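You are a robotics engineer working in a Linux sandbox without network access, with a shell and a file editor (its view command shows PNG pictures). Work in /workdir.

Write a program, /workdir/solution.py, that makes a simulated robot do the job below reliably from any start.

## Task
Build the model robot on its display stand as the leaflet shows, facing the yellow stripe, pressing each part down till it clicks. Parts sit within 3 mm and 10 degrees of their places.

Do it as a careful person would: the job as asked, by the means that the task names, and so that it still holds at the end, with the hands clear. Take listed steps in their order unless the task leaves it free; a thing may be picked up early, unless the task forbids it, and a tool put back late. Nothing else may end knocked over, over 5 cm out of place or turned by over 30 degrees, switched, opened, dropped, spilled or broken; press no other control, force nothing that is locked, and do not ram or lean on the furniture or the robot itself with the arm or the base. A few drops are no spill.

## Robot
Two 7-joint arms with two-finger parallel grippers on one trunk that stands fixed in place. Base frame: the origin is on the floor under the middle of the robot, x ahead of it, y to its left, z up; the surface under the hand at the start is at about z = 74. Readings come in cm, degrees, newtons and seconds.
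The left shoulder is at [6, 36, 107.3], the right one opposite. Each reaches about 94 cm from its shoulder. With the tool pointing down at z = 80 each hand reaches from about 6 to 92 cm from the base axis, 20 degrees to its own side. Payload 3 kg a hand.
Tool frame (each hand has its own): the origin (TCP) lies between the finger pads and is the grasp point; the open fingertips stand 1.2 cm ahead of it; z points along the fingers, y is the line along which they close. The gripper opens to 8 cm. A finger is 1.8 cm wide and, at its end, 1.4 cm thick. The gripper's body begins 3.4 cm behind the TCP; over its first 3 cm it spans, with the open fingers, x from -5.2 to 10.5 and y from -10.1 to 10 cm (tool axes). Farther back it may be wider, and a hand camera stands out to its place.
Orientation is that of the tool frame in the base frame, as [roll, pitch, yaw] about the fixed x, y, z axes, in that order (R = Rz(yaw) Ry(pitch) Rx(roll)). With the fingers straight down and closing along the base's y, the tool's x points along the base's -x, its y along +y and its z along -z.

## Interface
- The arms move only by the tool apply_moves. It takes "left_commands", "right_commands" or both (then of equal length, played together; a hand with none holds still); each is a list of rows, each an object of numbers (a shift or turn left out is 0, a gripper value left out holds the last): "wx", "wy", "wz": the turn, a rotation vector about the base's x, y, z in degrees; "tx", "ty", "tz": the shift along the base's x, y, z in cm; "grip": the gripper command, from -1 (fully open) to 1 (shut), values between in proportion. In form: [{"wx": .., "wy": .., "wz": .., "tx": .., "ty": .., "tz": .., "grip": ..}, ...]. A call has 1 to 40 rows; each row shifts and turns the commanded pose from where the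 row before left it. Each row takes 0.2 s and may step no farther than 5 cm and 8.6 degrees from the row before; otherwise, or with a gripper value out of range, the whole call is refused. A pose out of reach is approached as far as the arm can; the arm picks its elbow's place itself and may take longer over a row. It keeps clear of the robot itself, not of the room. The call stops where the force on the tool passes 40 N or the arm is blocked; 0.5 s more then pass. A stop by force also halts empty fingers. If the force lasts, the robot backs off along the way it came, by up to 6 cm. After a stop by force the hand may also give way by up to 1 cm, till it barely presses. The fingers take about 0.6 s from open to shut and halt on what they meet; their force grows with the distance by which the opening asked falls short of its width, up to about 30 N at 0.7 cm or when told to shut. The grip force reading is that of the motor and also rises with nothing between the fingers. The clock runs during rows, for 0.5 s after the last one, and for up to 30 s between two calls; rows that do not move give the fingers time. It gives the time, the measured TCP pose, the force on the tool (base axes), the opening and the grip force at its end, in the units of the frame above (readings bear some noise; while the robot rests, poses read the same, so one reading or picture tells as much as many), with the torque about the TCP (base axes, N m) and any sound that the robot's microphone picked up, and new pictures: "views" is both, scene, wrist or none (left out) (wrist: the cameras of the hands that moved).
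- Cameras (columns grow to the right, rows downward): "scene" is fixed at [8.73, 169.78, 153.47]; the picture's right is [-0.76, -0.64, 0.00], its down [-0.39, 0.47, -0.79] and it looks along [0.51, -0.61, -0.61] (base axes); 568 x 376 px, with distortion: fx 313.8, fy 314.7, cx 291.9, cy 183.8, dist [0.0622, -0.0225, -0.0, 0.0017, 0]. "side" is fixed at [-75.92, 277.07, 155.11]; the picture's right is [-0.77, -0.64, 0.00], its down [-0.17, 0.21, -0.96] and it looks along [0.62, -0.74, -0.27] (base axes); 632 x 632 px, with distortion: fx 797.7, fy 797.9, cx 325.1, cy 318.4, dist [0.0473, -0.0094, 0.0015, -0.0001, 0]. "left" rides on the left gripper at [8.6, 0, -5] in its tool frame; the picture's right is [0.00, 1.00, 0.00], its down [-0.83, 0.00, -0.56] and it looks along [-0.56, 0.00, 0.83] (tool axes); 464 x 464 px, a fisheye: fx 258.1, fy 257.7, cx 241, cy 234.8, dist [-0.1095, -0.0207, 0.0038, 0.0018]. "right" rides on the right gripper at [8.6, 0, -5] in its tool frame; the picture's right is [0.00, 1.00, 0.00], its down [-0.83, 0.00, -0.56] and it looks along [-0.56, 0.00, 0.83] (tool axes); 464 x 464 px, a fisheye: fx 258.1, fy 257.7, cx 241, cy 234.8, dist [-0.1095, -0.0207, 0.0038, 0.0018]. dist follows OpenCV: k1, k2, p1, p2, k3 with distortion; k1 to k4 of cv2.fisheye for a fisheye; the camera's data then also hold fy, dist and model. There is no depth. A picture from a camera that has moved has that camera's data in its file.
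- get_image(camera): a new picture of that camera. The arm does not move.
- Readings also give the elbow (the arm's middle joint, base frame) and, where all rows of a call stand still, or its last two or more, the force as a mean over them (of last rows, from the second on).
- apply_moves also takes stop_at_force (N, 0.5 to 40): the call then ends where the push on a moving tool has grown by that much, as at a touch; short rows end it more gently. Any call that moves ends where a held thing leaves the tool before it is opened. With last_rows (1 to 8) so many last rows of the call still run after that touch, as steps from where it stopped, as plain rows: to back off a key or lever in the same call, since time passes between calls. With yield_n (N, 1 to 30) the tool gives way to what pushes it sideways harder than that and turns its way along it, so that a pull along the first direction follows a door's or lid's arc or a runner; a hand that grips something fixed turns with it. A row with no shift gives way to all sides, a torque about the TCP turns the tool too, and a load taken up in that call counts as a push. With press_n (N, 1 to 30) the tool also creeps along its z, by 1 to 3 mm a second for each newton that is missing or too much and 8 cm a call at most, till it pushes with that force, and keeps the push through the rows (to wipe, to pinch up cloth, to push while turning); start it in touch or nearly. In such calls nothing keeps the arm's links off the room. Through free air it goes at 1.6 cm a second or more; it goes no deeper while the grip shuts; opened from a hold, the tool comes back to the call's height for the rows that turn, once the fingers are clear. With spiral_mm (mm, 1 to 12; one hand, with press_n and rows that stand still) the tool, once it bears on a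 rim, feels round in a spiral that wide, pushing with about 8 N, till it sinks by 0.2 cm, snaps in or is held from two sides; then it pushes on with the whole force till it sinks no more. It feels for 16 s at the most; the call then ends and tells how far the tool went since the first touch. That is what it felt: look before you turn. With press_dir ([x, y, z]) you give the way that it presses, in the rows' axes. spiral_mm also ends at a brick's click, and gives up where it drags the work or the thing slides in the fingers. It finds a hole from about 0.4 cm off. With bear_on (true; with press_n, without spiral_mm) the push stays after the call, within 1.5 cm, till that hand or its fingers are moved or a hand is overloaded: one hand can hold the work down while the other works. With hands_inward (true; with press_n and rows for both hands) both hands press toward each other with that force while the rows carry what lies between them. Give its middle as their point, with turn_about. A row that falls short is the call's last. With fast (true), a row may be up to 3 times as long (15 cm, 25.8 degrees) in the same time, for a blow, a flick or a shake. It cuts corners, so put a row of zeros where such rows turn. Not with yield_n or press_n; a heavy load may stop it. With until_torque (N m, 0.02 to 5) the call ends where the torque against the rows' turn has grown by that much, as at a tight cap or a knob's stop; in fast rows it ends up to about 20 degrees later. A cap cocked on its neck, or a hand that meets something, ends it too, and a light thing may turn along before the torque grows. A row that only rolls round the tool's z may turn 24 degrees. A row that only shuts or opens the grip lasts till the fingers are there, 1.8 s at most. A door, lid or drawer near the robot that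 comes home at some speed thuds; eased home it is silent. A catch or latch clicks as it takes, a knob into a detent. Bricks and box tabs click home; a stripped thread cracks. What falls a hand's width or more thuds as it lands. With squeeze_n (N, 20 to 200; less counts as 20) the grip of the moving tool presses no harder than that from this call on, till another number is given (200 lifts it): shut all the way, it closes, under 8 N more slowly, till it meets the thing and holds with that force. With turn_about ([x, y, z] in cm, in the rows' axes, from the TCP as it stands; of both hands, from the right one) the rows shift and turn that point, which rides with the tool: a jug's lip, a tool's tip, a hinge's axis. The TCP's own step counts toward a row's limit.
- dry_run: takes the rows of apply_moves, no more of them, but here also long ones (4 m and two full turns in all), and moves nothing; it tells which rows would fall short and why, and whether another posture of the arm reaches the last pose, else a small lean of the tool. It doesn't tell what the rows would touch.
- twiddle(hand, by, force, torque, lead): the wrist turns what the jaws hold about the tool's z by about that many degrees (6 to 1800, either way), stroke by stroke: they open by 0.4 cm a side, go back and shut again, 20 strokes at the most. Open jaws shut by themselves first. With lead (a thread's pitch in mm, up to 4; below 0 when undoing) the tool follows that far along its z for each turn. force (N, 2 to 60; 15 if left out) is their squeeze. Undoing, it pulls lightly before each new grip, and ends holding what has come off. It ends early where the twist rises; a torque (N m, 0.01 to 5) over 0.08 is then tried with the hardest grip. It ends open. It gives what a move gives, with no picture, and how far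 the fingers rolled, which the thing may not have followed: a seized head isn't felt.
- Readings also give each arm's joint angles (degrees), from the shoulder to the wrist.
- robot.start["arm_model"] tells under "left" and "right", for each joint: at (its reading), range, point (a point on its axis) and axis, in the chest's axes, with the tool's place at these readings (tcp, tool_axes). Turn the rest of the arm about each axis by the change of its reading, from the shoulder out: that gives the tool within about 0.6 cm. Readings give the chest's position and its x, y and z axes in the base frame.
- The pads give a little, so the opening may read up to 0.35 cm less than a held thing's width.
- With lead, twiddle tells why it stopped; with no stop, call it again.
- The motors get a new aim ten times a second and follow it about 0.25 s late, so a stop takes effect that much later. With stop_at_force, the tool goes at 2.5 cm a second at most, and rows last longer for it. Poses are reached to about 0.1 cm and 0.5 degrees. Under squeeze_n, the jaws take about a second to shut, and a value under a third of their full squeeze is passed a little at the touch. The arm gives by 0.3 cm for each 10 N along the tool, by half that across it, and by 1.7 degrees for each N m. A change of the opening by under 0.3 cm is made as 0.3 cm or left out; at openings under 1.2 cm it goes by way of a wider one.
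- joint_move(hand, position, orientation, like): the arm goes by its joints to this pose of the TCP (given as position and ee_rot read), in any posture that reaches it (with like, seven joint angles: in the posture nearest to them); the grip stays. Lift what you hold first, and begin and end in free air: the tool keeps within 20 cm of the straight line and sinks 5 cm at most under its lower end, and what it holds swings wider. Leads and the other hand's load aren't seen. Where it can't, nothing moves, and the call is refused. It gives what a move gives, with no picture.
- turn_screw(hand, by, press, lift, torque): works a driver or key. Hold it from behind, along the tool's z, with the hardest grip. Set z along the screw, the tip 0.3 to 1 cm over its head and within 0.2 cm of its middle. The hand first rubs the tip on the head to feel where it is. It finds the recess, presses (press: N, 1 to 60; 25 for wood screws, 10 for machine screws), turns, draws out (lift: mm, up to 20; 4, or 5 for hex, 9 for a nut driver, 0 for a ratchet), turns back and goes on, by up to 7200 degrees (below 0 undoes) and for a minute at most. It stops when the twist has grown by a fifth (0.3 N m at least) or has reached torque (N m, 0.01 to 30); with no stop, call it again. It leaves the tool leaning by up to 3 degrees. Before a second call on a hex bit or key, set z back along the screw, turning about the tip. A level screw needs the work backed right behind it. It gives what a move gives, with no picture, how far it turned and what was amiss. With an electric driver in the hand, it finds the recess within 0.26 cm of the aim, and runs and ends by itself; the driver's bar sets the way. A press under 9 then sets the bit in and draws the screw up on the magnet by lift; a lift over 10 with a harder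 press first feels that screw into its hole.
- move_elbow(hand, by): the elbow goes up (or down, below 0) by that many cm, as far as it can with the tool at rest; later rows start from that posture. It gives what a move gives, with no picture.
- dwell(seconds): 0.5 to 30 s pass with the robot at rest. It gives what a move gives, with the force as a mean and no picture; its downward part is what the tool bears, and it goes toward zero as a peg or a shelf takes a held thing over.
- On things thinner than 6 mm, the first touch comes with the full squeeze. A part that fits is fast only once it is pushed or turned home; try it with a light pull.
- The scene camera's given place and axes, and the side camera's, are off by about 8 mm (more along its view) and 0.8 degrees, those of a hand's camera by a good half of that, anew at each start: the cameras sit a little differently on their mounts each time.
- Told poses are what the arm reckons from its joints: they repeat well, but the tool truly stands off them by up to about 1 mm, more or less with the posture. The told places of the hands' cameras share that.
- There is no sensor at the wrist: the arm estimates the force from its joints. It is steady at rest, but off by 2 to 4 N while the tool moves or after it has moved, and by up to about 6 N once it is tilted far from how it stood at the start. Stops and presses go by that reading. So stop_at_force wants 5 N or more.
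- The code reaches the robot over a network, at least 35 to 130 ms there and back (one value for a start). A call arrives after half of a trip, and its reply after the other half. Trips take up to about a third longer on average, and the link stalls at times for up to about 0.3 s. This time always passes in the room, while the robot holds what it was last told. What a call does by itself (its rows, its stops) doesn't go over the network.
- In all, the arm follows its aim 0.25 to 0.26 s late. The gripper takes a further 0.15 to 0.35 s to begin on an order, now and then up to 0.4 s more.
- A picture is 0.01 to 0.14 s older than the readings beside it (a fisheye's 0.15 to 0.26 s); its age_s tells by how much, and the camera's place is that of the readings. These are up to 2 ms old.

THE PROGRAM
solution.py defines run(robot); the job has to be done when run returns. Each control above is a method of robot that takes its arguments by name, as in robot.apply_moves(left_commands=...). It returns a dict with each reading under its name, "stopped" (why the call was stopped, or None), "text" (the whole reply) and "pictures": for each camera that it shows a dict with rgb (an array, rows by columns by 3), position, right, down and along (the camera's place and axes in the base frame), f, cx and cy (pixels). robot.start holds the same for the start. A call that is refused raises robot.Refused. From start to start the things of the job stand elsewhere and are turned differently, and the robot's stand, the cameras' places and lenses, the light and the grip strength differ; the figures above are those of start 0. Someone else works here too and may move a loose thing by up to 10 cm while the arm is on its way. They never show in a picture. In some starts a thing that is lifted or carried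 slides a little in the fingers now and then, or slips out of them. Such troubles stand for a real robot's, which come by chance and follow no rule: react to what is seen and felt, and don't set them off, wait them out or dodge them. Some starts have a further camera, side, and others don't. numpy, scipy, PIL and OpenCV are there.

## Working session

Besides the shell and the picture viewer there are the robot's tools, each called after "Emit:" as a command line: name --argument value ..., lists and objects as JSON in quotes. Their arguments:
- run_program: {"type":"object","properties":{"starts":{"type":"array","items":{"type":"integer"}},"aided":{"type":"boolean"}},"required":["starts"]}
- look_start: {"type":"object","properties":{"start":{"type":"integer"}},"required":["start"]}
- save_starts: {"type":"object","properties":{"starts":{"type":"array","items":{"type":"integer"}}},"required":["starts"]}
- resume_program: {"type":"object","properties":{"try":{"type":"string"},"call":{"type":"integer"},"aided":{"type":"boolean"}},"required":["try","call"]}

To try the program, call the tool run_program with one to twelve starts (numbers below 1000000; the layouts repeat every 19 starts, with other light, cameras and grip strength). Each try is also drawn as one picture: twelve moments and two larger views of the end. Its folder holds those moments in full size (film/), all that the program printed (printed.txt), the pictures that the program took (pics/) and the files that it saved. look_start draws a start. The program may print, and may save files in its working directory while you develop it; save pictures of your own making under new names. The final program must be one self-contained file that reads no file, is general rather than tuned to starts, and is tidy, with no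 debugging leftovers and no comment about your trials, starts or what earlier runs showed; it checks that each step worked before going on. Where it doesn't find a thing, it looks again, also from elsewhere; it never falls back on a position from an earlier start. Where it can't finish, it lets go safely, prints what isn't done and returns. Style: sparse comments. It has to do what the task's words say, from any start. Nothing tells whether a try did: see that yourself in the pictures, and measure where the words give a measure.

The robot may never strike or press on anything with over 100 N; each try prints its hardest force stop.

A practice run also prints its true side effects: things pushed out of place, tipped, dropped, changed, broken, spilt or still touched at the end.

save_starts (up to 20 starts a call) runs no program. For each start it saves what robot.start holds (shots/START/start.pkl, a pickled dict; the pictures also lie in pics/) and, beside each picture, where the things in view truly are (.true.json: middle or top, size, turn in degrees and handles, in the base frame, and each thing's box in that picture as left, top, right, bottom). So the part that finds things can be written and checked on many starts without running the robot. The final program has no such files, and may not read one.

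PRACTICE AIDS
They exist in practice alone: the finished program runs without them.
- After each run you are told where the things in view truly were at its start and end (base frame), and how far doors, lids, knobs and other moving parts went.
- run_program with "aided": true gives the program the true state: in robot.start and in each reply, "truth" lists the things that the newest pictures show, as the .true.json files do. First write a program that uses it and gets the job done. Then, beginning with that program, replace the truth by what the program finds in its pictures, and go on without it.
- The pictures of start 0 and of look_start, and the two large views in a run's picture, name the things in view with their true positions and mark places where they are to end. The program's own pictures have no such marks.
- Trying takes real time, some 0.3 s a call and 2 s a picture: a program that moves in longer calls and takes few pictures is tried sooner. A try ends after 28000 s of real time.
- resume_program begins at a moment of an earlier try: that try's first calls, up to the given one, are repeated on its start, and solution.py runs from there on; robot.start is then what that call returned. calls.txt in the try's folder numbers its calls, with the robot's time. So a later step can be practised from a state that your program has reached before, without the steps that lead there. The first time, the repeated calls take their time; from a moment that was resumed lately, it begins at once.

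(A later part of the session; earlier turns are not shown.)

```bash
cd /workdir && ls && wc -l src/*.py && cat d58.py
```

```text
base.py
build.py
cal1.py
cal2.py
cam.py
d1.py
d10.py
d11.py
d12.py
d13.py
d14.py
d15.py
d16.py
d17.py
d18.py
d19.py
d2.py
d20.py
d21.py
d22.py
d23.py
d24.py
d25.py
d26.py
d27.py
d28.py
d29.py
d3.py
d30.py
d31.py
d32.py
d33.py
d34.py
d35.py
d36.py
d37.py
d38.py
d39.py
d4.py
d40.py
d41.py
d42.py
d43.py
d44.py
d45.py
d46.py
d47.py
d48.py
d49.py
d5.py
d50.py
d51.py
d52.py
d53.py
d54.py
d55.py
d56.py
d57.py
d58.py
d6.py
d7.py
d8.py
d9.py
dev_log.py
dev_survey.py
dimfit.py
dims.py
dv.py
ed.py
faces.py
fake.py
fuzz.py
init9.py
meas.py
mk.py
model.py
parts.py
pics
poses9.pkl
runs
shots
show.py
solution.py
src
src_bak1
src_bak2
start0
sv.py
t1.py
t_col.py
t_ik.py
tab.py
tr.sh
trace.txt
v
vis.py
x1.py
x_tail.py
   128 src/a_geo.py
   185 src/b_shapes.py
   396 src/c_vision.py
   448 src/d_arm.py
   147 src/e_desk.py
   389 src/f_plan.py
    84 src/g_bearings.py
    63 src/h_push.py
   477 src/i_job.py
  2317 total
from dv import *
import resource
M=lambda:resource.getrusage(0).ru_maxrss//1024
L=pickle.load(open(f'/tmp/first{sys.argv[1]}.pkl','rb')); print('base',M()); V=[lview(l) for l in L]; print('views',M()); B=state('021_start'+sys.argv[1],49)
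d=Desk(V,B.desk.mat,B.desk.stand); print('desk',M()); old=B.desk.parts; B.desk=d; t=time.time(); B.sort_out(V,0); print('search',M(),round(time.time()-t),[round(float(apart(old[n],d.parts[n],SHAPES[n].middle)[0]),1) for n in old])
del V
for n in('green arm','mallet','beacon'): B.planner(n).from_rest(d.parts[n]); print(n,M())
```

```bash
cd /workdir && head -30 runs/021_start62/trace.txt | cut -c1-250; free -m; ps aux --sort=-%mem | head -5
```

```text
[49]   search [1, 2, 3, 4, 5, 6, 7, 8, 9, 10, 11, 12, 13, 14] 13 missing [] best 1.11 off {} 47s
[49] GREEN LEG t 89 cpu 68
[56]   search [15, 16] green leg missing [] best 0.83 off {'green leg': 0.0} 1s
[65]   seized right close y [ 1.56 -0.62  0.94] [-1.  -0.  -0.3] w 4.76 4.75 like [0.79]
[67]    inspect right [18] socket [-0.06  0.02 -0.11] rot [0.4 0.3 0. ] [0.7, 0.67, 0.63, 0.69, -0.1, -0.08, 0.27]
[67]   plan right pass 6.7 tilt 45 1s
[67]   hand_over
[70]    inspect right [19] socket [ 0.02 -0.02 -0.04] rot [-0.   0.6 -0. ] [0.5, 0.11, 0.49, 0.25, -0.09, -0.21, 0.07]
[75]    inspect right [20, 21] socket [-0.01  0.   -0.  ] rot [ 0.2 -0.9 -0. ] [0.72]
[80]   seized left close y [-0.   -0.17  4.5 ] [ 0.  0. -1.] w 3.25 3.21 like [0.72]
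[84]    inspect left [22, 23] socket [-0.   -0.01  0.01] rot [ 0.6 -0.  -0.6] [0.79]
[87]    reposture right 17 -> 0
[87]   plan left seat 0.8 tilt 1 0s
[90]    inspect left [24] socket [ 0.04 -0.05  0.26] rot [-0.2  0.4  0.5] [0.76, 0.77, 0.77, 0.42, 0.55, 0.38, 0.22, 0.47]
[90]    stand [ 0.   -0.01 -0.  ] [0.85] pin [ 0.02  0.01 -0.01]
[92]    inspect left [25] socket [-0.01  0.03 -0.02] rot [-0.   0.2  0.2] [0.79]
[92]    stand [-0.   -0.   -0.02] [0.86] pin [ 0.01  0.02 -0.02]
[105]    bear 4 at [0.01 0.02 0.2 ] F [-1. -1.  5.]  n 10
[113]     heard: snap
[113]    bear 32 at [0.06 0.08 0.07] F [-5.  0. 19.]  snap n 8
[113]       rungs -0.01|-3,-0,7 ; -0.01|-3,0,10 ; -0.02|-3,-1,11 ; -0.02|-4,1,13 ; -0.03|-4,-1,14 ; -0.03|-6,1,16 ; -0.03|-6,0,17 ; -0.13|-5,0,19
[116] RED LEG t 209 cpu 79
[123]   search [26, 27] red leg missing [] best 0.87 off {'red leg': 0.0} 1s
[126]    reposture left 18 -> 4
[134]   seized right close y [ 0.49 -0.17  3.75] [-1.  -0.   0.3] w 3.25 3.25 like [0.94]
[136]    inspect right [29] socket [ 0.02 -0.08  0.03] rot [-0.4 -0.1  0. ] [0.98]
[136]   plan right pass 7.1 tilt 75 1s
[136]   hand_over
[139]    inspect right [30] socket [-0.01  0.06  0.06] rot [-0.1  0.5 -0.1] [0.98]
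[144]    inspect right [31, 32] socket [-0.01 -0.01  0.  ] rot [ 0.  -0.3  0. ] [0.88]
               total        used        free      shared  buff/cache   available
Mem:            3984         353        3300          13         562        3631
Swap:              0           0           0
USER       PID %CPU %MEM    VSZ   RSS TTY      STAT START   TIME COMMAND
root         1  1.1  0.3  65360 13416 ?        S<Ll 21:15   1:07 /process_api --firecracker-init --addr 0.0.0.0:2024 --max-ws-buffer-size 32768 --block-local-connections --log-vsock-port 5002 --control-vsock-port 5001 --listen-vsock-port 2024 --tcp-readiness-only --auth-required
agent    20568  0.0  0.1   7112  4232 ?        R    22:54   0:00 ps aux --sort=-%mem
agent     1581  0.0  0.0   5924  3408 ?        Ss   21:16   0:00 bash /dev/fd/3
```

```bash
cd /workdir && cat src/e_desk.py src/i_job.py
```

```text
from d_arm import *


# ---------------------------------------------------------------- the work place

# In the mat's frame: the mat, the desk, margins round them where other things stand, the wall and its cabinet.
ROOM = [(-12, 12, -44, 44, -.8, 0), (-15, 60, -90, 90, -10, -.8), (26, 60, -90, 90, 0, 12), (-15, 60, 56, 90, 0, 14),
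        (-15, 60, -90, -56, 0, 12), (-15, 26, -56, -51, 0, 3), (-99, 60, -90, -75, 0, 90), (-10, 60, -90, -61, 20, 52)]
LEAFLET_LEAN = 36


@lru_cache(None)
def model(built):
    """The stand with the parts built so far."""
    return Shape(SOLIDS['stand'] + [solid._replace(corners=solid.corners + SEATS[name])
                                    for name in built for solid in SOLIDS[name]])


def blobs(views, mat, xs, ys, z, colours):
    """The patches of some colours on the desk, each as its places in the mat's frame."""
    places = lattice(xs, ys, [z])
    found = (desk_map(views, apply(mat, places), colours) > .55).reshape(len(xs), -1)
    labels, count = ndimage.label(ndimage.binary_opening(found))
    return [places[labels.ravel() == k + 1] for k in range(count)]


def find_leaflet(views, mat):
    sheets = blobs(views, mat, np.arange(12, 20, .2), np.arange(-56, 56, .2), -.8, [WHITE, GREY])
    sheet = max(sheets, key=lambda places: np.ptp(places[:, 1]), default=None)
    if sheet is None or np.ptp(sheet[:, 1]) < 40:
        foot, right, left = 14, -56, 56
    else:
        foot = np.median([sheet[sheet[:, 1] == y, 0].min() for y in np.unique(sheet[:, 1])]) - .3
        right, left = sheet[:, 1].min() - 2, sheet[:, 1].max() + 2
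    return boxes([(0, 6, right, left, 0, 34)], mat @ shift([foot, 0, -.8]) @ turn(Y, LEAFLET_LEAN))


def find_posts(views, mat):
    found = []
    for places in blobs(views, mat, np.arange(-11, 11, .2), np.arange(-43, 43, .2), .2, [WOOD]):
        middle = np.median(places, 0)
        wooden = desk_map(views, apply(mat, middle + np.arange(12)[:, None] * .4 * Z), [WOOD])
        if len(places) > 12:
            found.append(np.repeat(middle * (1, 1, 0), 2) + (-1, 1, -1, 1, 0, .7 + .4 * np.r_[wooden > .8 * wooden[0], False].argmin()))
    return boxes(np.reshape(found, (-1, 6)), mat)


def find_clutter(views, mat):
    """Tall boxes over the bulky things that stand just beyond the mat's ends."""
    xs, ys, found = np.arange(-12, 18, .5), np.arange(45, 64, .5), []
    for side in (1, -1):
        covered = desk_map(views, apply(mat, lattice(xs, side * ys, [-.8])), [WOOD, BLUE]) < .4
        bulky = ndimage.binary_opening(covered.reshape(len(xs), -1), np.ones((9, 9)))
        found += [(x - 1, x + 2.5, *sorted((side * (ys[row.argmax()] - 1), side * 62)), 0, 12)
                  for x, row in zip(xs[::4], bulky.reshape(-1, 4, len(ys)).any(1)) if row[:24].any()]
    return boxes(np.reshape(found, (-1, 6)), mat)


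class Desk:
    """What is known of the mat, the stand, the loose parts and what else is in the way."""

    def __init__(self, views, mat, stand):
        self.mat, self.stand = mat, stand
        self.parts, self.built, self.misses = {}, (), []
        self.fixtures = joined(boxes(ROOM, mat), *(find(views, mat) for find in (find_leaflet, find_posts, find_clutter)))

    def seat(self, name):
        return self.stand @ shift(SEATS[name])

    def ground(self, points, ramp=2.5):
        beyond = (np.abs(apply(inv(self.mat), points)[:, :2]) - (12, 44)).max(1)
        x, y = np.abs(apply(inv(self.stand), points)[:, :2]).T
        on_stand = (x < 6.8) & (y < 5.8) & (x + y < 10.2)
        return MAT_TOP + 1.4 * on_stand - MAT_THICKNESS * np.clip((beyond + .3) / ramp, 0, 1)

    def bodies(self, near, but=None):
        """The things that may hide what is at a point."""
        return [(model(self.built), self.stand)] + [(SHAPES[name], T) for name, T in self.parts.items()
                                                    if name != but and norm(T[:3, 3] - near) < 13]

    def things(self, but=None):
        return joined(boxes(model(self.built).bounds, self.stand),
                      *(boxes(SHAPES[name].bounds, T) for name, T in self.parts.items() if name != but))

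    def obstacles(self, but=None):
        return joined(self.fixtures, self.things(but))

    def overlaps(self, name, T, others):
        core = SHAPES[name].bounds + np.tile((.3, -.3), 3)
        return gaps(boxes(core[(np.diff(core)[:, ::2] > 0).all(1)], T[None]), others, .1)[0] < 0

    def mimicry(self, name, T, view):
        """The share of a part's solids that have the same colour behind them on the model."""
        shape, built, back = SHAPES[name], model(self.built), inv(self.stand)
        eye = apply(back, view.eye)
        depth, which, _ = built.cast(eye, apply(back @ T, shape.bounds.reshape(-1, 3, 2).mean(2)) - eye)
        return np.mean(np.isfinite(depth) & (built.colours[which] == shape.colours))

    def weigh(self, name, T, views):
        """A part's likeness, lowered where it would sink in, float or lean, may be the model, or was reached for in vain."""
        like = likeness(views, SHAPES[name], T, [(model(self.built), self.stand)])
        corners = apply(T, SHAPES[name].corners)
        lowest = (corners[:, 2] - self.ground(corners, .3)).min()
        doubt = .4 * max(-.2 - lowest, 0) + .15 * np.clip(lowest - .25, 0, 1) + .03 * (T[2, 2] < .8)
        doubt += .08 * (self.ground(corners) > MAT_TOP).all() + .5 * np.mean([self.mimicry(name, T, view) for view in views]) ** 2
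        ups = [(rest @ symmetries(name))[:, 2, :3] for rest in rests(name, 0)]
        doubt += .1 * (angle(np.vstack(ups), T[2, :3]).min() > 25)
        doubt += .12 * sum(apart(T, missed, SHAPES[name].middle)[0] < 2.5 for missed in self.misses)
        return like._replace(quality=like.quality - doubt)

    def guess(self, name, T):
        """Takes a part to lie on the mat below a pose."""
        self.parts[name] = shift([*apply(T, SHAPES[name].middle)[:2], MAT_TOP]) @ rests(name, 4)[0]

    def review(self, views, near, but):
        """Looks anew for the parts near a point that the pictures do not show at their places."""
        for name, T in list(self.parts.items()):
            middle, bodies = apply(T, SHAPES[name].middle), self.bodies(T[:3, 3], name)
            seeing = [view for view in views if view.clear(middle[None], bodies)[0] and angle(view.eye - middle, Z) < 55]
            if name != but and norm(middle - near) < 16 and seeing and likeness(seeing, SHAPES[name], T, bodies).quality < .2:
                self.search(views, [name], middle[:2] - 12, middle[:2] + 12)

    def search(self, views, names, low, high, cell=CELL, count=6, on_stand=False, lowest=.45):
        """Finds loose parts, the clearest first; what is found is ruled out for the others."""
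        for name in names:
            self.parts.pop(name, None)
        hiding = [(model(self.built), self.stand)]
        sweep, found = Sweep(views, low, high, self.ground, hiding, cell), []
        if not on_stand:
            sweep.cover(boxes([(-7, 7, -6, 6, -3, 3)], self.stand), 0)
        for least, number, leaning in ((.75, count, False), (.62, 2 * count, False), (lowest, 3 * count, True)):
            taken = self.things()
            sweep.cover(taken, 1.1)
            for name in set(names) - set(self.parts):
                for T in sweep.guesses(name, number) + (sweep.guesses(name, 2 * count, True) if leaning else []):
                    seeing, T = settled(views, SHAPES[name], T, hiding)
                    if seeing:
                        found.append((self.weigh(name, T, seeing), name, T))
            assigned = set(self.parts)
            for like, name, T in sorted(found, key=lambda f: -f[0].score):
                if name not in assigned and like.quality > lowest and not self.overlaps(name, T, taken):
                    assigned.add(name)
                    taken = joined(taken, boxes(SHAPES[name].bounds, T))
                    if like.quality > least:
                        self.parts[name] = T
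            if set(names) <= set(self.parts):
                break
from h_push import *


# ---------------------------------------------------------------- building

class Builder:
    def __init__(self, rig):
        self.rig, self.shunned, self.surveys = rig, [], 0
        self.silent, self.unheard = [], 0  # the parts that have yet to click, and how many joints never did
        self.desk, self.parks, views = get_bearings(rig)
        self.sort_out(views, 0)

    def planner(self, name):
        return Planner(self.rig, self.desk, name, self.parks, self.shunned)

    @contextmanager
    def trying(self, hand, tool):
        """Makes later plans shun a tool pose at which a step fails."""
        try:
            yield
        except Trouble as trouble:
            if self.rig.dropped is None and not isinstance(trouble, Moved):
                self.shunned.append((hand, tool))
            raise

    # moving about

    def move(self, hand, goal):
        self.rig.travel(hand, goal, self.desk.obstacles())

    def park(self, hand):
        """Takes an empty hand out of the way, and its arm back to the usual posture."""
        rig = self.rig
        if apart(rig.tool(hand), self.parks[hand])[0] > 2:
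            self.move(hand, self.parks[hand])
            usual, off = rig.posture(hand)
            if off > 15:
                rig.call('joint_move', hand=hand, position=rig.state[hand + '_position'],
                         orientation=rig.state[hand + '_ee_rot'], like=usual.tolist())

    def back_off(self, hand):
        self.rig.line(hand, backed(self.rig.tool(hand), BACK + .5), stop_at_force=15)

    def let_go(self, hand):
        self.rig.load[hand] = None
        self.rig.grip(hand, self.rig.width(hand) + SLACK + .1)
        self.back_off(hand)

    # looking for things

    def sort_out(self, views, margin):
        desk = self.desk
        names = [name for name in SEATS if name not in desk.built]
        desk.search(views, names, desk.mat[:2, 3] - (15, 49 + margin), desk.mat[:2, 3] + (14.6 + margin, 49 + margin),
                    on_stand=margin > 0)

    def survey(self):
        self.surveys += 1
        views = []
        for hand in HANDS:
            self.park(OTHER[hand])
            self.rig.grip(hand, 8)
            views += overlook(self.rig, hand, self.desk.mat[:3, 3], self.desk.obstacles(), self.surveys)
        self.sort_out(views, 7)

    def look_round(self, target, distance=17):
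        """Two pictures of a place from different sides, taken by an empty hand."""
        rig, views = self.rig, []
        hand = min(HANDS, key=lambda hand: (bool(rig.load[hand]), SIDE[hand] * (self.desk.mat[1, 3] / 2 - target[1])))
        if not rig.load[OTHER[hand]]:
            self.park(OTHER[hand])
        if rig.posture(hand)[1] > 40:
            self.park(hand)
        rig.grip(hand, 8)
        for _ in range(2):
            poses, sight, cost = rig.stances(hand, target, distance, (25, 40), self.desk.obstacles())
            for view in views:
                cost += np.maximum(55 - angle(target - view.eye, sight), 0) / 8
            rig.take(hand, poses, cost, self.desk.obstacles())
            views.append(rig.look(hand))
        return views

    def locate(self, name):
        """Finds a loose part and measures its pose from close by. Gives the pictures."""
        desk = self.desk
        for attempt in range(7):
            if attempt == 4:
                desk.misses = []
            if name not in desk.parts:
                self.survey()
            if name in desk.parts:
                target = apply(desk.parts[name], SHAPES[name].middle)
                views = self.look_round(target, 17 + 2 * (attempt % 3))
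                desk.review(views, target, name)
                desk.search(views, [name], target[:2] - 3, target[:2] + 3, .2, 12, True, .38 if attempt else .6)
                if name in desk.parts:
                    return views
                desk.search(views, [name], target[:2] - 12, target[:2] + 12, on_stand=True, lowest=.38)
        raise Lost(f'the {name} is nowhere to be seen')

    def find_stand(self):
        desk = self.desk
        for distance in (30, 36, 42):
            views = self.look_round(desk.stand[:3, 3], distance)
            stand = spot_stand(views, desk.stand[:2, 3] - 12, desk.stand[:2, 3] + 12, model(desk.built))
            if stand is not None:
                stand = placed(turn(Z, heading(stand)), [*stand[:2, 3], MAT_TOP + 1.4])
                desk.stand = fit(views, model(desk.built), stand, slack=ON_MAT)
                return
        raise Lost('the model no longer stands on the mat')

    def follow_stand(self, view, hand):
        """Refits the stand's pose by the model in a picture."""
        desk, shape = self.desk, model(self.desk.built)
        bodies = [(SHAPES[self.rig.load[hand].name], self.rig.part(hand))] if self.rig.load[hand] else []
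        for reaches in ((5, 3, 2, 1.5), (20, 14, 10, 7, 5, 3, 2, 1.5)):
            stand = fit([view], shape, desk.stand, reaches, bodies, ON_MAT)
            if likeness([view], shape, stand, bodies).quality > .45:
                desk.stand = stand
                return
        raise Moved('the stand is not where it was')

    def inspect(self, hand, views):
        """Refits the held part's pose in the hand; it may have slid or turned between the pads."""
        rig, load = self.rig, self.rig.load[hand]
        shape, tool, bodies = SHAPES[load.name], rig.tool(hand), [(model(self.desk.built), self.desk.stand)]
        prior, fits = tool @ load.pose, []
        for degrees, sink in ((0, 0), (0, .5), (14, 0), (-14, 0), (0, 1.1), (30, .3), (-30, .3)):
            T = shift(-sink * Z) @ tool @ turn(Y, degrees) @ load.pose
            T = fit(views, shape, T, (9, 6, 4, 3, 2, 1.5), bodies, (.15, .2, .3, 4, 12, 4), tool)
            quality = likeness(views, shape, T, bodies).quality
            fits.append((quality - .04 * bool(fits) - min(apart(T, prior)[1] / 100, .25), quality, T))
            if fits[0][1] > .7 and alike(load.name, fits[0][2], prior, .25, 4):
                break
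        _, quality, T = max(fits, key=lambda f: f[0])
        if quality < .3:
            raise Unsure(f'the {load.name} does not sit in the {hand} hand as expected')
        near = alike(load.name, T, prior, .25, 4)
        unmoved = fit(views, shape, T if near else prior, (2, 1.5), bodies, (.04, .2, .04, 1, 3, 1), tool, prior)
        if near or likeness(views, shape, unmoved, bodies).quality > max(quality - .1, .5):
            T = unmoved
        rig.load[hand] = load._replace(pose=inv(tool) @ T)

    # handling a part

    def seize(self, hand, name, T, grasp, width):
        """From just behind the grasp, takes hold of the part at T."""
        rig, tool = self.rig, T @ grasp
        rig.line(hand, backed(tool, BACK - .5))
        if rig.line(hand, tool, .5, stop_at_force=10):
            rig.settle(hand, tool)
            pose, opening = inv(rig.tool(hand)) @ T, rig.grip(hand, 0)
            square = squared(name, pose, opening)
< truncated lines 301-310 >
...elf.desk, SHAPES[name]
        views = self.locate(name)
        T, planner = desk.parts[name], self.planner(name)
        pick = planner.from_rest(T)[1] or planner.askew(T)
        desk.misses.append(T)
        if not pick:
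            raise Trouble(f'no grasp reaches the {name}')
        hand, grasp = pick.hand, inv(T) @ pick.tool
        self.park(OTHER[hand])
        rig.grip(hand, pick.width + SLACK)
        with self.trying(hand, pick.tool):
            self.move(hand, backed(pick.tool))
        view, bodies = rig.look(hand), desk.bodies(T[:3, 3], name)
        T = fit(views + [view], shape, T, (3, 2, 1.5), bodies, (.3, .3, .1, 3, 3, 5))
        if likeness([view], shape, T, bodies).quality < .3:
            raise Trouble(f'the {name} is no longer where it was')
        self.seize(hand, name, T, grasp, pick.width)
        del desk.parts[name]
        desk.misses = []
        rig.line(hand, raised(rig.tool(hand), 3), 1., stop_at_force=15)
        self.inspect(hand, [rig.look(hand)])

    def lay(self, hand, plan):
        rig, name = self.rig, self.rig.load[hand].name
        lying = plan.tool @ rig.load[hand].pose
        self.move(hand, raised(plan.tool, 3))
        self.inspect(hand, [rig.look(hand)])
        tool = rig.tool(hand)
        lowest = min(apply(rig.part(hand), SHAPES[name].corners)[:, 2].min() - .03,
                     bottom(gripper(tool, rig.width(hand), SLACK)) - .15)
        rig.line(hand, raised(tool, MAT_TOP - lowest), .4, stop_at_force=8)
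        self.let_go(hand)
        self.desk.parts[name] = lying

    def put_down(self, hand):
        """Sets a part down by touch where there is room, however it sits in the hand."""
        rig, name = self.rig, self.rig.load[hand].name
        planner, tool = self.planner(name), rig.tool(hand)
        level = placed(tool if angle(tool[:3, 2], -Z) < 48 else DOWN, 2.5 * Z)
        tools = np.array([shift(spot) @ turn(Z, yaw) @ level for spot in planner.free_spots(hand) for yaw in range(0, 360, 30)])
        cost = planner.strain(hand, tools, np.full(len(tools), rig.width(hand)), 3) + norm(tools[:, :3, 3] - tool[:3, 3]) / 20
        rig.take(hand, raised(tools, 2 * SHAPES[name].radius - 1), cost, self.desk.obstacles())
        tool = rig.tool(hand)
        rig.line(hand, raised(tool, MAT_TOP + .2 - bottom(gripper(tool, rig.width(hand), SLACK))), .25, stop_at_force=6)
        self.desk.guess(name, rig.part(hand))
        self.let_go(hand)

    def hand_over(self, giver, plan):
        rig, taker, name = self.rig, OTHER[giver], self.rig.load[giver].name
        grasp, width = plan.next_grasp.pose, plan.next_grasp.width
        planned = rig.load[giver].pose
        self.move(giver, plan.tool)
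        self.inspect(giver, [rig.look(giver)])
        if not alike(name, planned, rig.load[giver].pose, .3, 6):
            return
        rig.grip(taker, width + SLACK)
        self.move(taker, backed(rig.part(giver) @ grasp))
        self.inspect(giver, [rig.look(giver), rig.look(taker)])
        if not alike(name, planned, rig.load[giver].pose, .4, 8):
            return
        self.seize(taker, name, rig.part(giver), grasp, width)
        self.let_go(giver)
        self.inspect(taker, [rig.look(taker), rig.look(giver)])

    # fitting a part

    def seat(self, hand, plan):
        rig, desk, name = self.rig, self.desk, self.rig.load[hand].name
        planned = rig.load[hand].pose
        turned = inv(desk.seat(name)) @ plan.tool @ planned

        def above(height, aside=0):
            return desk.seat(name) @ shift(aside + height * Z) @ turned @ inv(rig.load[hand].pose)

        def clearance(height, aside, cap):
            tools = above(height, aside).reshape(-1, 4, 4)
            return gaps(joined(boxes(SHAPES[name].bounds, tools @ planned), gripper(tools, rig.width(hand))), desk.things(), cap)

        hover = next((height for height in np.arange(4.5, 12, 1.5) if clearance(height, 0, 2.)[0] > 1.5), 4.5)
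        heights = np.linspace(PEG + .8, hover, 8)[:, None]
        wide = max(lattice((0, -.4, .4), (0, -.4, .4), [0]), key=lambda by: clearance(heights, by, .6).min() - .2 * norm(by))
        self.move(hand, above(hover, wide))
        brace = self.ready_brace(hand, name, plan.tool)
        for height, aside in ((PEG + .8, wide), (PEG + .35, 0)):
            view = rig.look(hand)
            self.inspect(hand, [view])
            self.follow_stand(view, hand)
            gap = self.off_seat(hand)[2]
            if not alike(name, planned, rig.load[hand].pose, .4, 8):
                rig.line(hand, raised(rig.tool(hand), max(hover - gap, .5)))
                return
            if apart(rig.tool(hand), above(gap, aside))[0] > .15:
                rig.line(hand, above(gap, aside))
            if not rig.line(hand, above(height, aside), .5, stop_at_force=10):
                raise Trouble(f'the {name} meets something on its way down')
        idle, heard = rig.force(hand), rig.heard
        self.find_peg(hand, above, idle)
        try:
            if rig.heard == heard and (brace or lever(name) < UNBRACED):
                self.press_home(hand, idle, brace)
        finally:
            if rig.heard != heard or name not in SNUG or rig.load[hand] and self.off_seat(hand)[2] < SUNK:
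                desk.built += (name,)
                self.silent += [] if rig.snapped(heard) else [name]
                self.let_go(hand)
        if name not in desk.built:
            raise Trouble(f'the {name} does not go down on its peg')

    def off_seat(self, hand):
        return apply(inv(self.desk.seat(self.rig.load[hand].name)), self.rig.part(hand)[:3, 3])

    def find_peg(self, hand, above, idle):
        """Feels about over the peg with light touches till the held part sinks onto it."""
        rig, (name, pose, _) = self.rig, self.rig.load[hand]
        firm, touches, top = 50 / max(lever(name), 4.5), np.zeros((0, 3)), PEG
        for _ in range(20):
            rig.settle(hand, above(top + .22, next_probe(touches)), pose[:3, 3], .045)
            push = Push(rig, hand, {hand: idle})
            push.bear(TOUCH, PEG + .5, .35 * firm)
            if .07 < top - self.off_seat(hand)[2] < .44:
                push.bear(.8 * firm, PEG + .5, .35 * firm)
            touches = np.vstack([touches, self.off_seat(hand)])
            height = touches[-1, 2]
            if -.25 < height < top - (.16 if name in SNUG else .33) and rig.heard == push.heard:
                return
            push.ease()
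            if rig.snapped(push.heard):
                return
            if height < 0 or rig.heard != push.heard:
                break
            top = np.clip(np.median(touches[:, 2]), PEG, PEG + .25)
        raise Trouble(f'the {name} does not find its peg')

    def at_brace(self, brace, gap=.5):
        return raised(self.desk.stand @ brace.pose, -gap * brace.sense)

    def ready_brace(self, hand, name, tool):
        """Where a push from this pose needs a brace, brings the other hand's shut fingers before one."""
        if name not in BRACES:
            return None
        rig, helper, planner = self.rig, OTHER[hand], self.planner(name)
        cost = planner.bracing(hand, tool[None], np.array([rig.width(hand)]))[0]
        rig.grip(helper, 0)
        for i in np.argsort(cost)[:min(np.isfinite(cost).sum(), 5)]:
            brace = planner.braces[helper].pick(i)
            try:
                self.move(helper, backed(self.at_brace(brace)))
            except NoWay:
                self.shunned.append((helper, self.at_brace(brace)))
                continue
            rig.look(helper)
            return brace
        return None

    def press_home(self, hand, idle, brace):
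        """From a light touch, pushes harder till something clicks."""
        rig, helper, idle = self.rig, OTHER[hand], {hand: idle}
        if brace:
            rig.line(helper, backed(self.at_brace(brace), BACK - .5))
            if not rig.line(helper, self.at_brace(brace), .4, stop_at_force=7):
                self.shunned.append((helper, self.at_brace(brace)))
                raise Trouble(f'the {helper} hand meets something on its way to the brace')
            rig.line(helper, self.at_brace(brace, .2))
            idle[helper] = rig.force(helper)
        push = Push(rig, hand, idle)
        try:
            push.bear(FULL, .8, brace=brace)
        finally:
            push.ease()
        if brace:
            rig.line(helper, self.at_brace(brace))
            self.back_off(helper)

    def poke(self, name):
        """Presses with shut fingers on the model's top over a part's socket."""
        rig, desk, planner = self.rig, self.desk, self.planner(name)
        spots = pokes(name, desk.built)
        cost = [planner.pressing(hand, desk.stand @ spots, np.full(len(spots), -SLACK), 4.5) for hand in HANDS]
        cost = cost + np.sqrt(angle(spots[:, :3, 2], -Z)) / 2
        side, i = np.unravel_index(cost.argmin(), cost.shape)
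        hand, tool = HANDS[side], desk.stand @ spots[i]
        if cost[side, i] == np.inf:
            return
        self.park(OTHER[hand])
        rig.grip(hand, 0)
        with self.trying(hand, tool):
            self.move(hand, backed(tool))
            brace = self.ready_brace(hand, name, tool)
            if not brace and lever(name) > UNBRACED:
                raise NoWay(f'the model cannot be braced for the {name}')
            self.follow_stand(rig.look(hand), hand)
            rig.line(hand, backed(desk.stand @ spots[i], BACK - .5))
            rig.line(hand, desk.stand @ spots[i], .3, stop_at_force=7)
            idle, heard = np.minimum(rig.force(hand), 4), rig.heard
            Push(rig, hand, {hand: idle}).bear(TOUCH, 1.5, 2.5)
            self.press_home(hand, idle, brace)
        if rig.snapped(heard) and name in self.silent:
            self.silent.remove(name)
        self.back_off(hand)

    def sprung(self):
        """How many joints have come apart, going by what was heard."""
        return len(self.desk.built) - len(self.silent) - self.unheard - self.rig.clicks()

    def mend(self):
        for joint in ('waist', self.desk.built[-1], 'waist', 'green arm', 'red arm', 'waist'):
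            if joint in self.desk.built and self.sprung() > 0:
                self.poke(joint)

    def sits(self, name):
        """Whether the part that was put on last is seen on its seat."""
        desk, shape, rest = self.desk, SHAPES[name], model(self.desk.built[:-1])
        views = self.look_round(apply(desk.seat(name), shape.middle), 19)
        desk.stand = fit(views, rest, desk.stand, (10, 7, 5, 3, 2), [(shape, desk.seat(name))], ON_MAT)
        T = fit(views, shape, raised(desk.seat(name), .15), (5, 3, 2, 1.5), [(rest, desk.stand)], (.1, .1, .2, 3, 3, 3))
        return likeness(views, shape, T, [(rest, desk.stand)]).quality > .35

    def secure(self, name):
        """If the clicks heard do not add up, looks for the part and presses on the joints that may be loose."""
        desk = self.desk
        if (name in self.silent or self.sprung() > 0) and not self.sits(name):
            desk.built, self.silent = desk.built[:-1], [part for part in self.silent if part != name]
            desk.guess(name, desk.seat(name))
            raise Trouble(f'the {name} has come off again')
        self.mend()
        for part in 2 * self.silent:
            if part in self.silent:
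                self.poke(part)
                self.mend()
        self.silent = [part for part in self.silent if lever(part) > UNBRACED]
        self.unheard += self.sprung()

    # the whole job

    def advance(self, name):
        """Takes the next step that brings a part toward its seat."""
        hand = next((hand for hand in HANDS if self.rig.load[hand]), None)
        if hand is None:
            return self.fetch(name)
        self.park(OTHER[hand])
        plan = self.planner(name).from_hand(hand)
        if not plan.step:
            return self.put_down(hand)
        with self.trying(hand, plan.tool):
            {'seat': self.seat, 'pass': self.hand_over, 'lay': self.lay}[plan.step](hand, plan)

    def recover(self, name, trouble):
        """Gets the hands clear after a step that failed, and finds out what has changed."""
        rig, desk = self.rig, self.desk
        if rig.dropped is not None and name not in desk.built and not any(rig.load.values()):
            desk.guess(name, rig.dropped)
        rig.dropped = None
        for hand in sorted(HANDS, key=lambda hand: bool(rig.load[hand])):
            body = Boxes(*(a[None] for a in rig.standing(hand)))
            if gaps(body, joined(desk.things(), rig.standing(OTHER[hand])))[0] < 1.5 or isinstance(trouble, Moved):
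                if rig.load[hand]:
                    rig.line(hand, raised(rig.tool(hand), 3.5), stop_at_force=15)
                else:
                    self.back_off(hand)
        if isinstance(trouble, Moved):
            self.find_stand()
        for hand in HANDS:
            if isinstance(trouble, Unsure) and rig.load[hand]:
                self.park(OTHER[hand])
                self.put_down(hand)

    def add(self, name):
        """Gets one part from where it lies to its seat, and makes sure that it holds."""
        self.shunned, trouble = [], None
        for _ in range(30):
            try:
                if trouble:
                    self.recover(name, trouble)
                trouble = None
                if name not in self.desk.built:
                    self.advance(name)
                if name in self.desk.built:
                    return self.secure(name)
            except Lost:
                raise
            except (Trouble, ValueError) as error:
                trouble = error
        raise Lost(f'the {name} could not be fitted ({trouble})')

    def withdraw(self):
        """Sets down whatever is still held and takes both hands clear."""
        for hand in 2 * sorted(HANDS, key=lambda hand: bool(self.rig.load[hand])):
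            try:
                if self.rig.load[hand]:
                    self.put_down(hand)
                self.park(hand)
            except Trouble as trouble:
                print(f'While withdrawing: {trouble}.')


def run(robot):
    rig, builder = Rig(robot), None
    for _ in range(3):
        try:
            builder = builder or Builder(rig)
        except Trouble as trouble:
            print(f'Looking again: {trouble}.')
    if builder is None:
        print('Nothing is built: the stand and the mat could not be made out.')
        return
    try:
        for name in SEATS:
            builder.add(name)
    except Lost as trouble:
        print(f'Cannot go on: {trouble}.')
    builder.withdraw()
    missing = [name for name in SEATS if name not in builder.desk.built]
    print('Not fitted: ' + ', '.join(missing) + '.' if missing else 'All parts are on the model.')
    if rig.clicks() < len(builder.desk.built):
        print(f'Not heard to click home: {len(builder.desk.built) - rig.clicks()} of the joints.')
```

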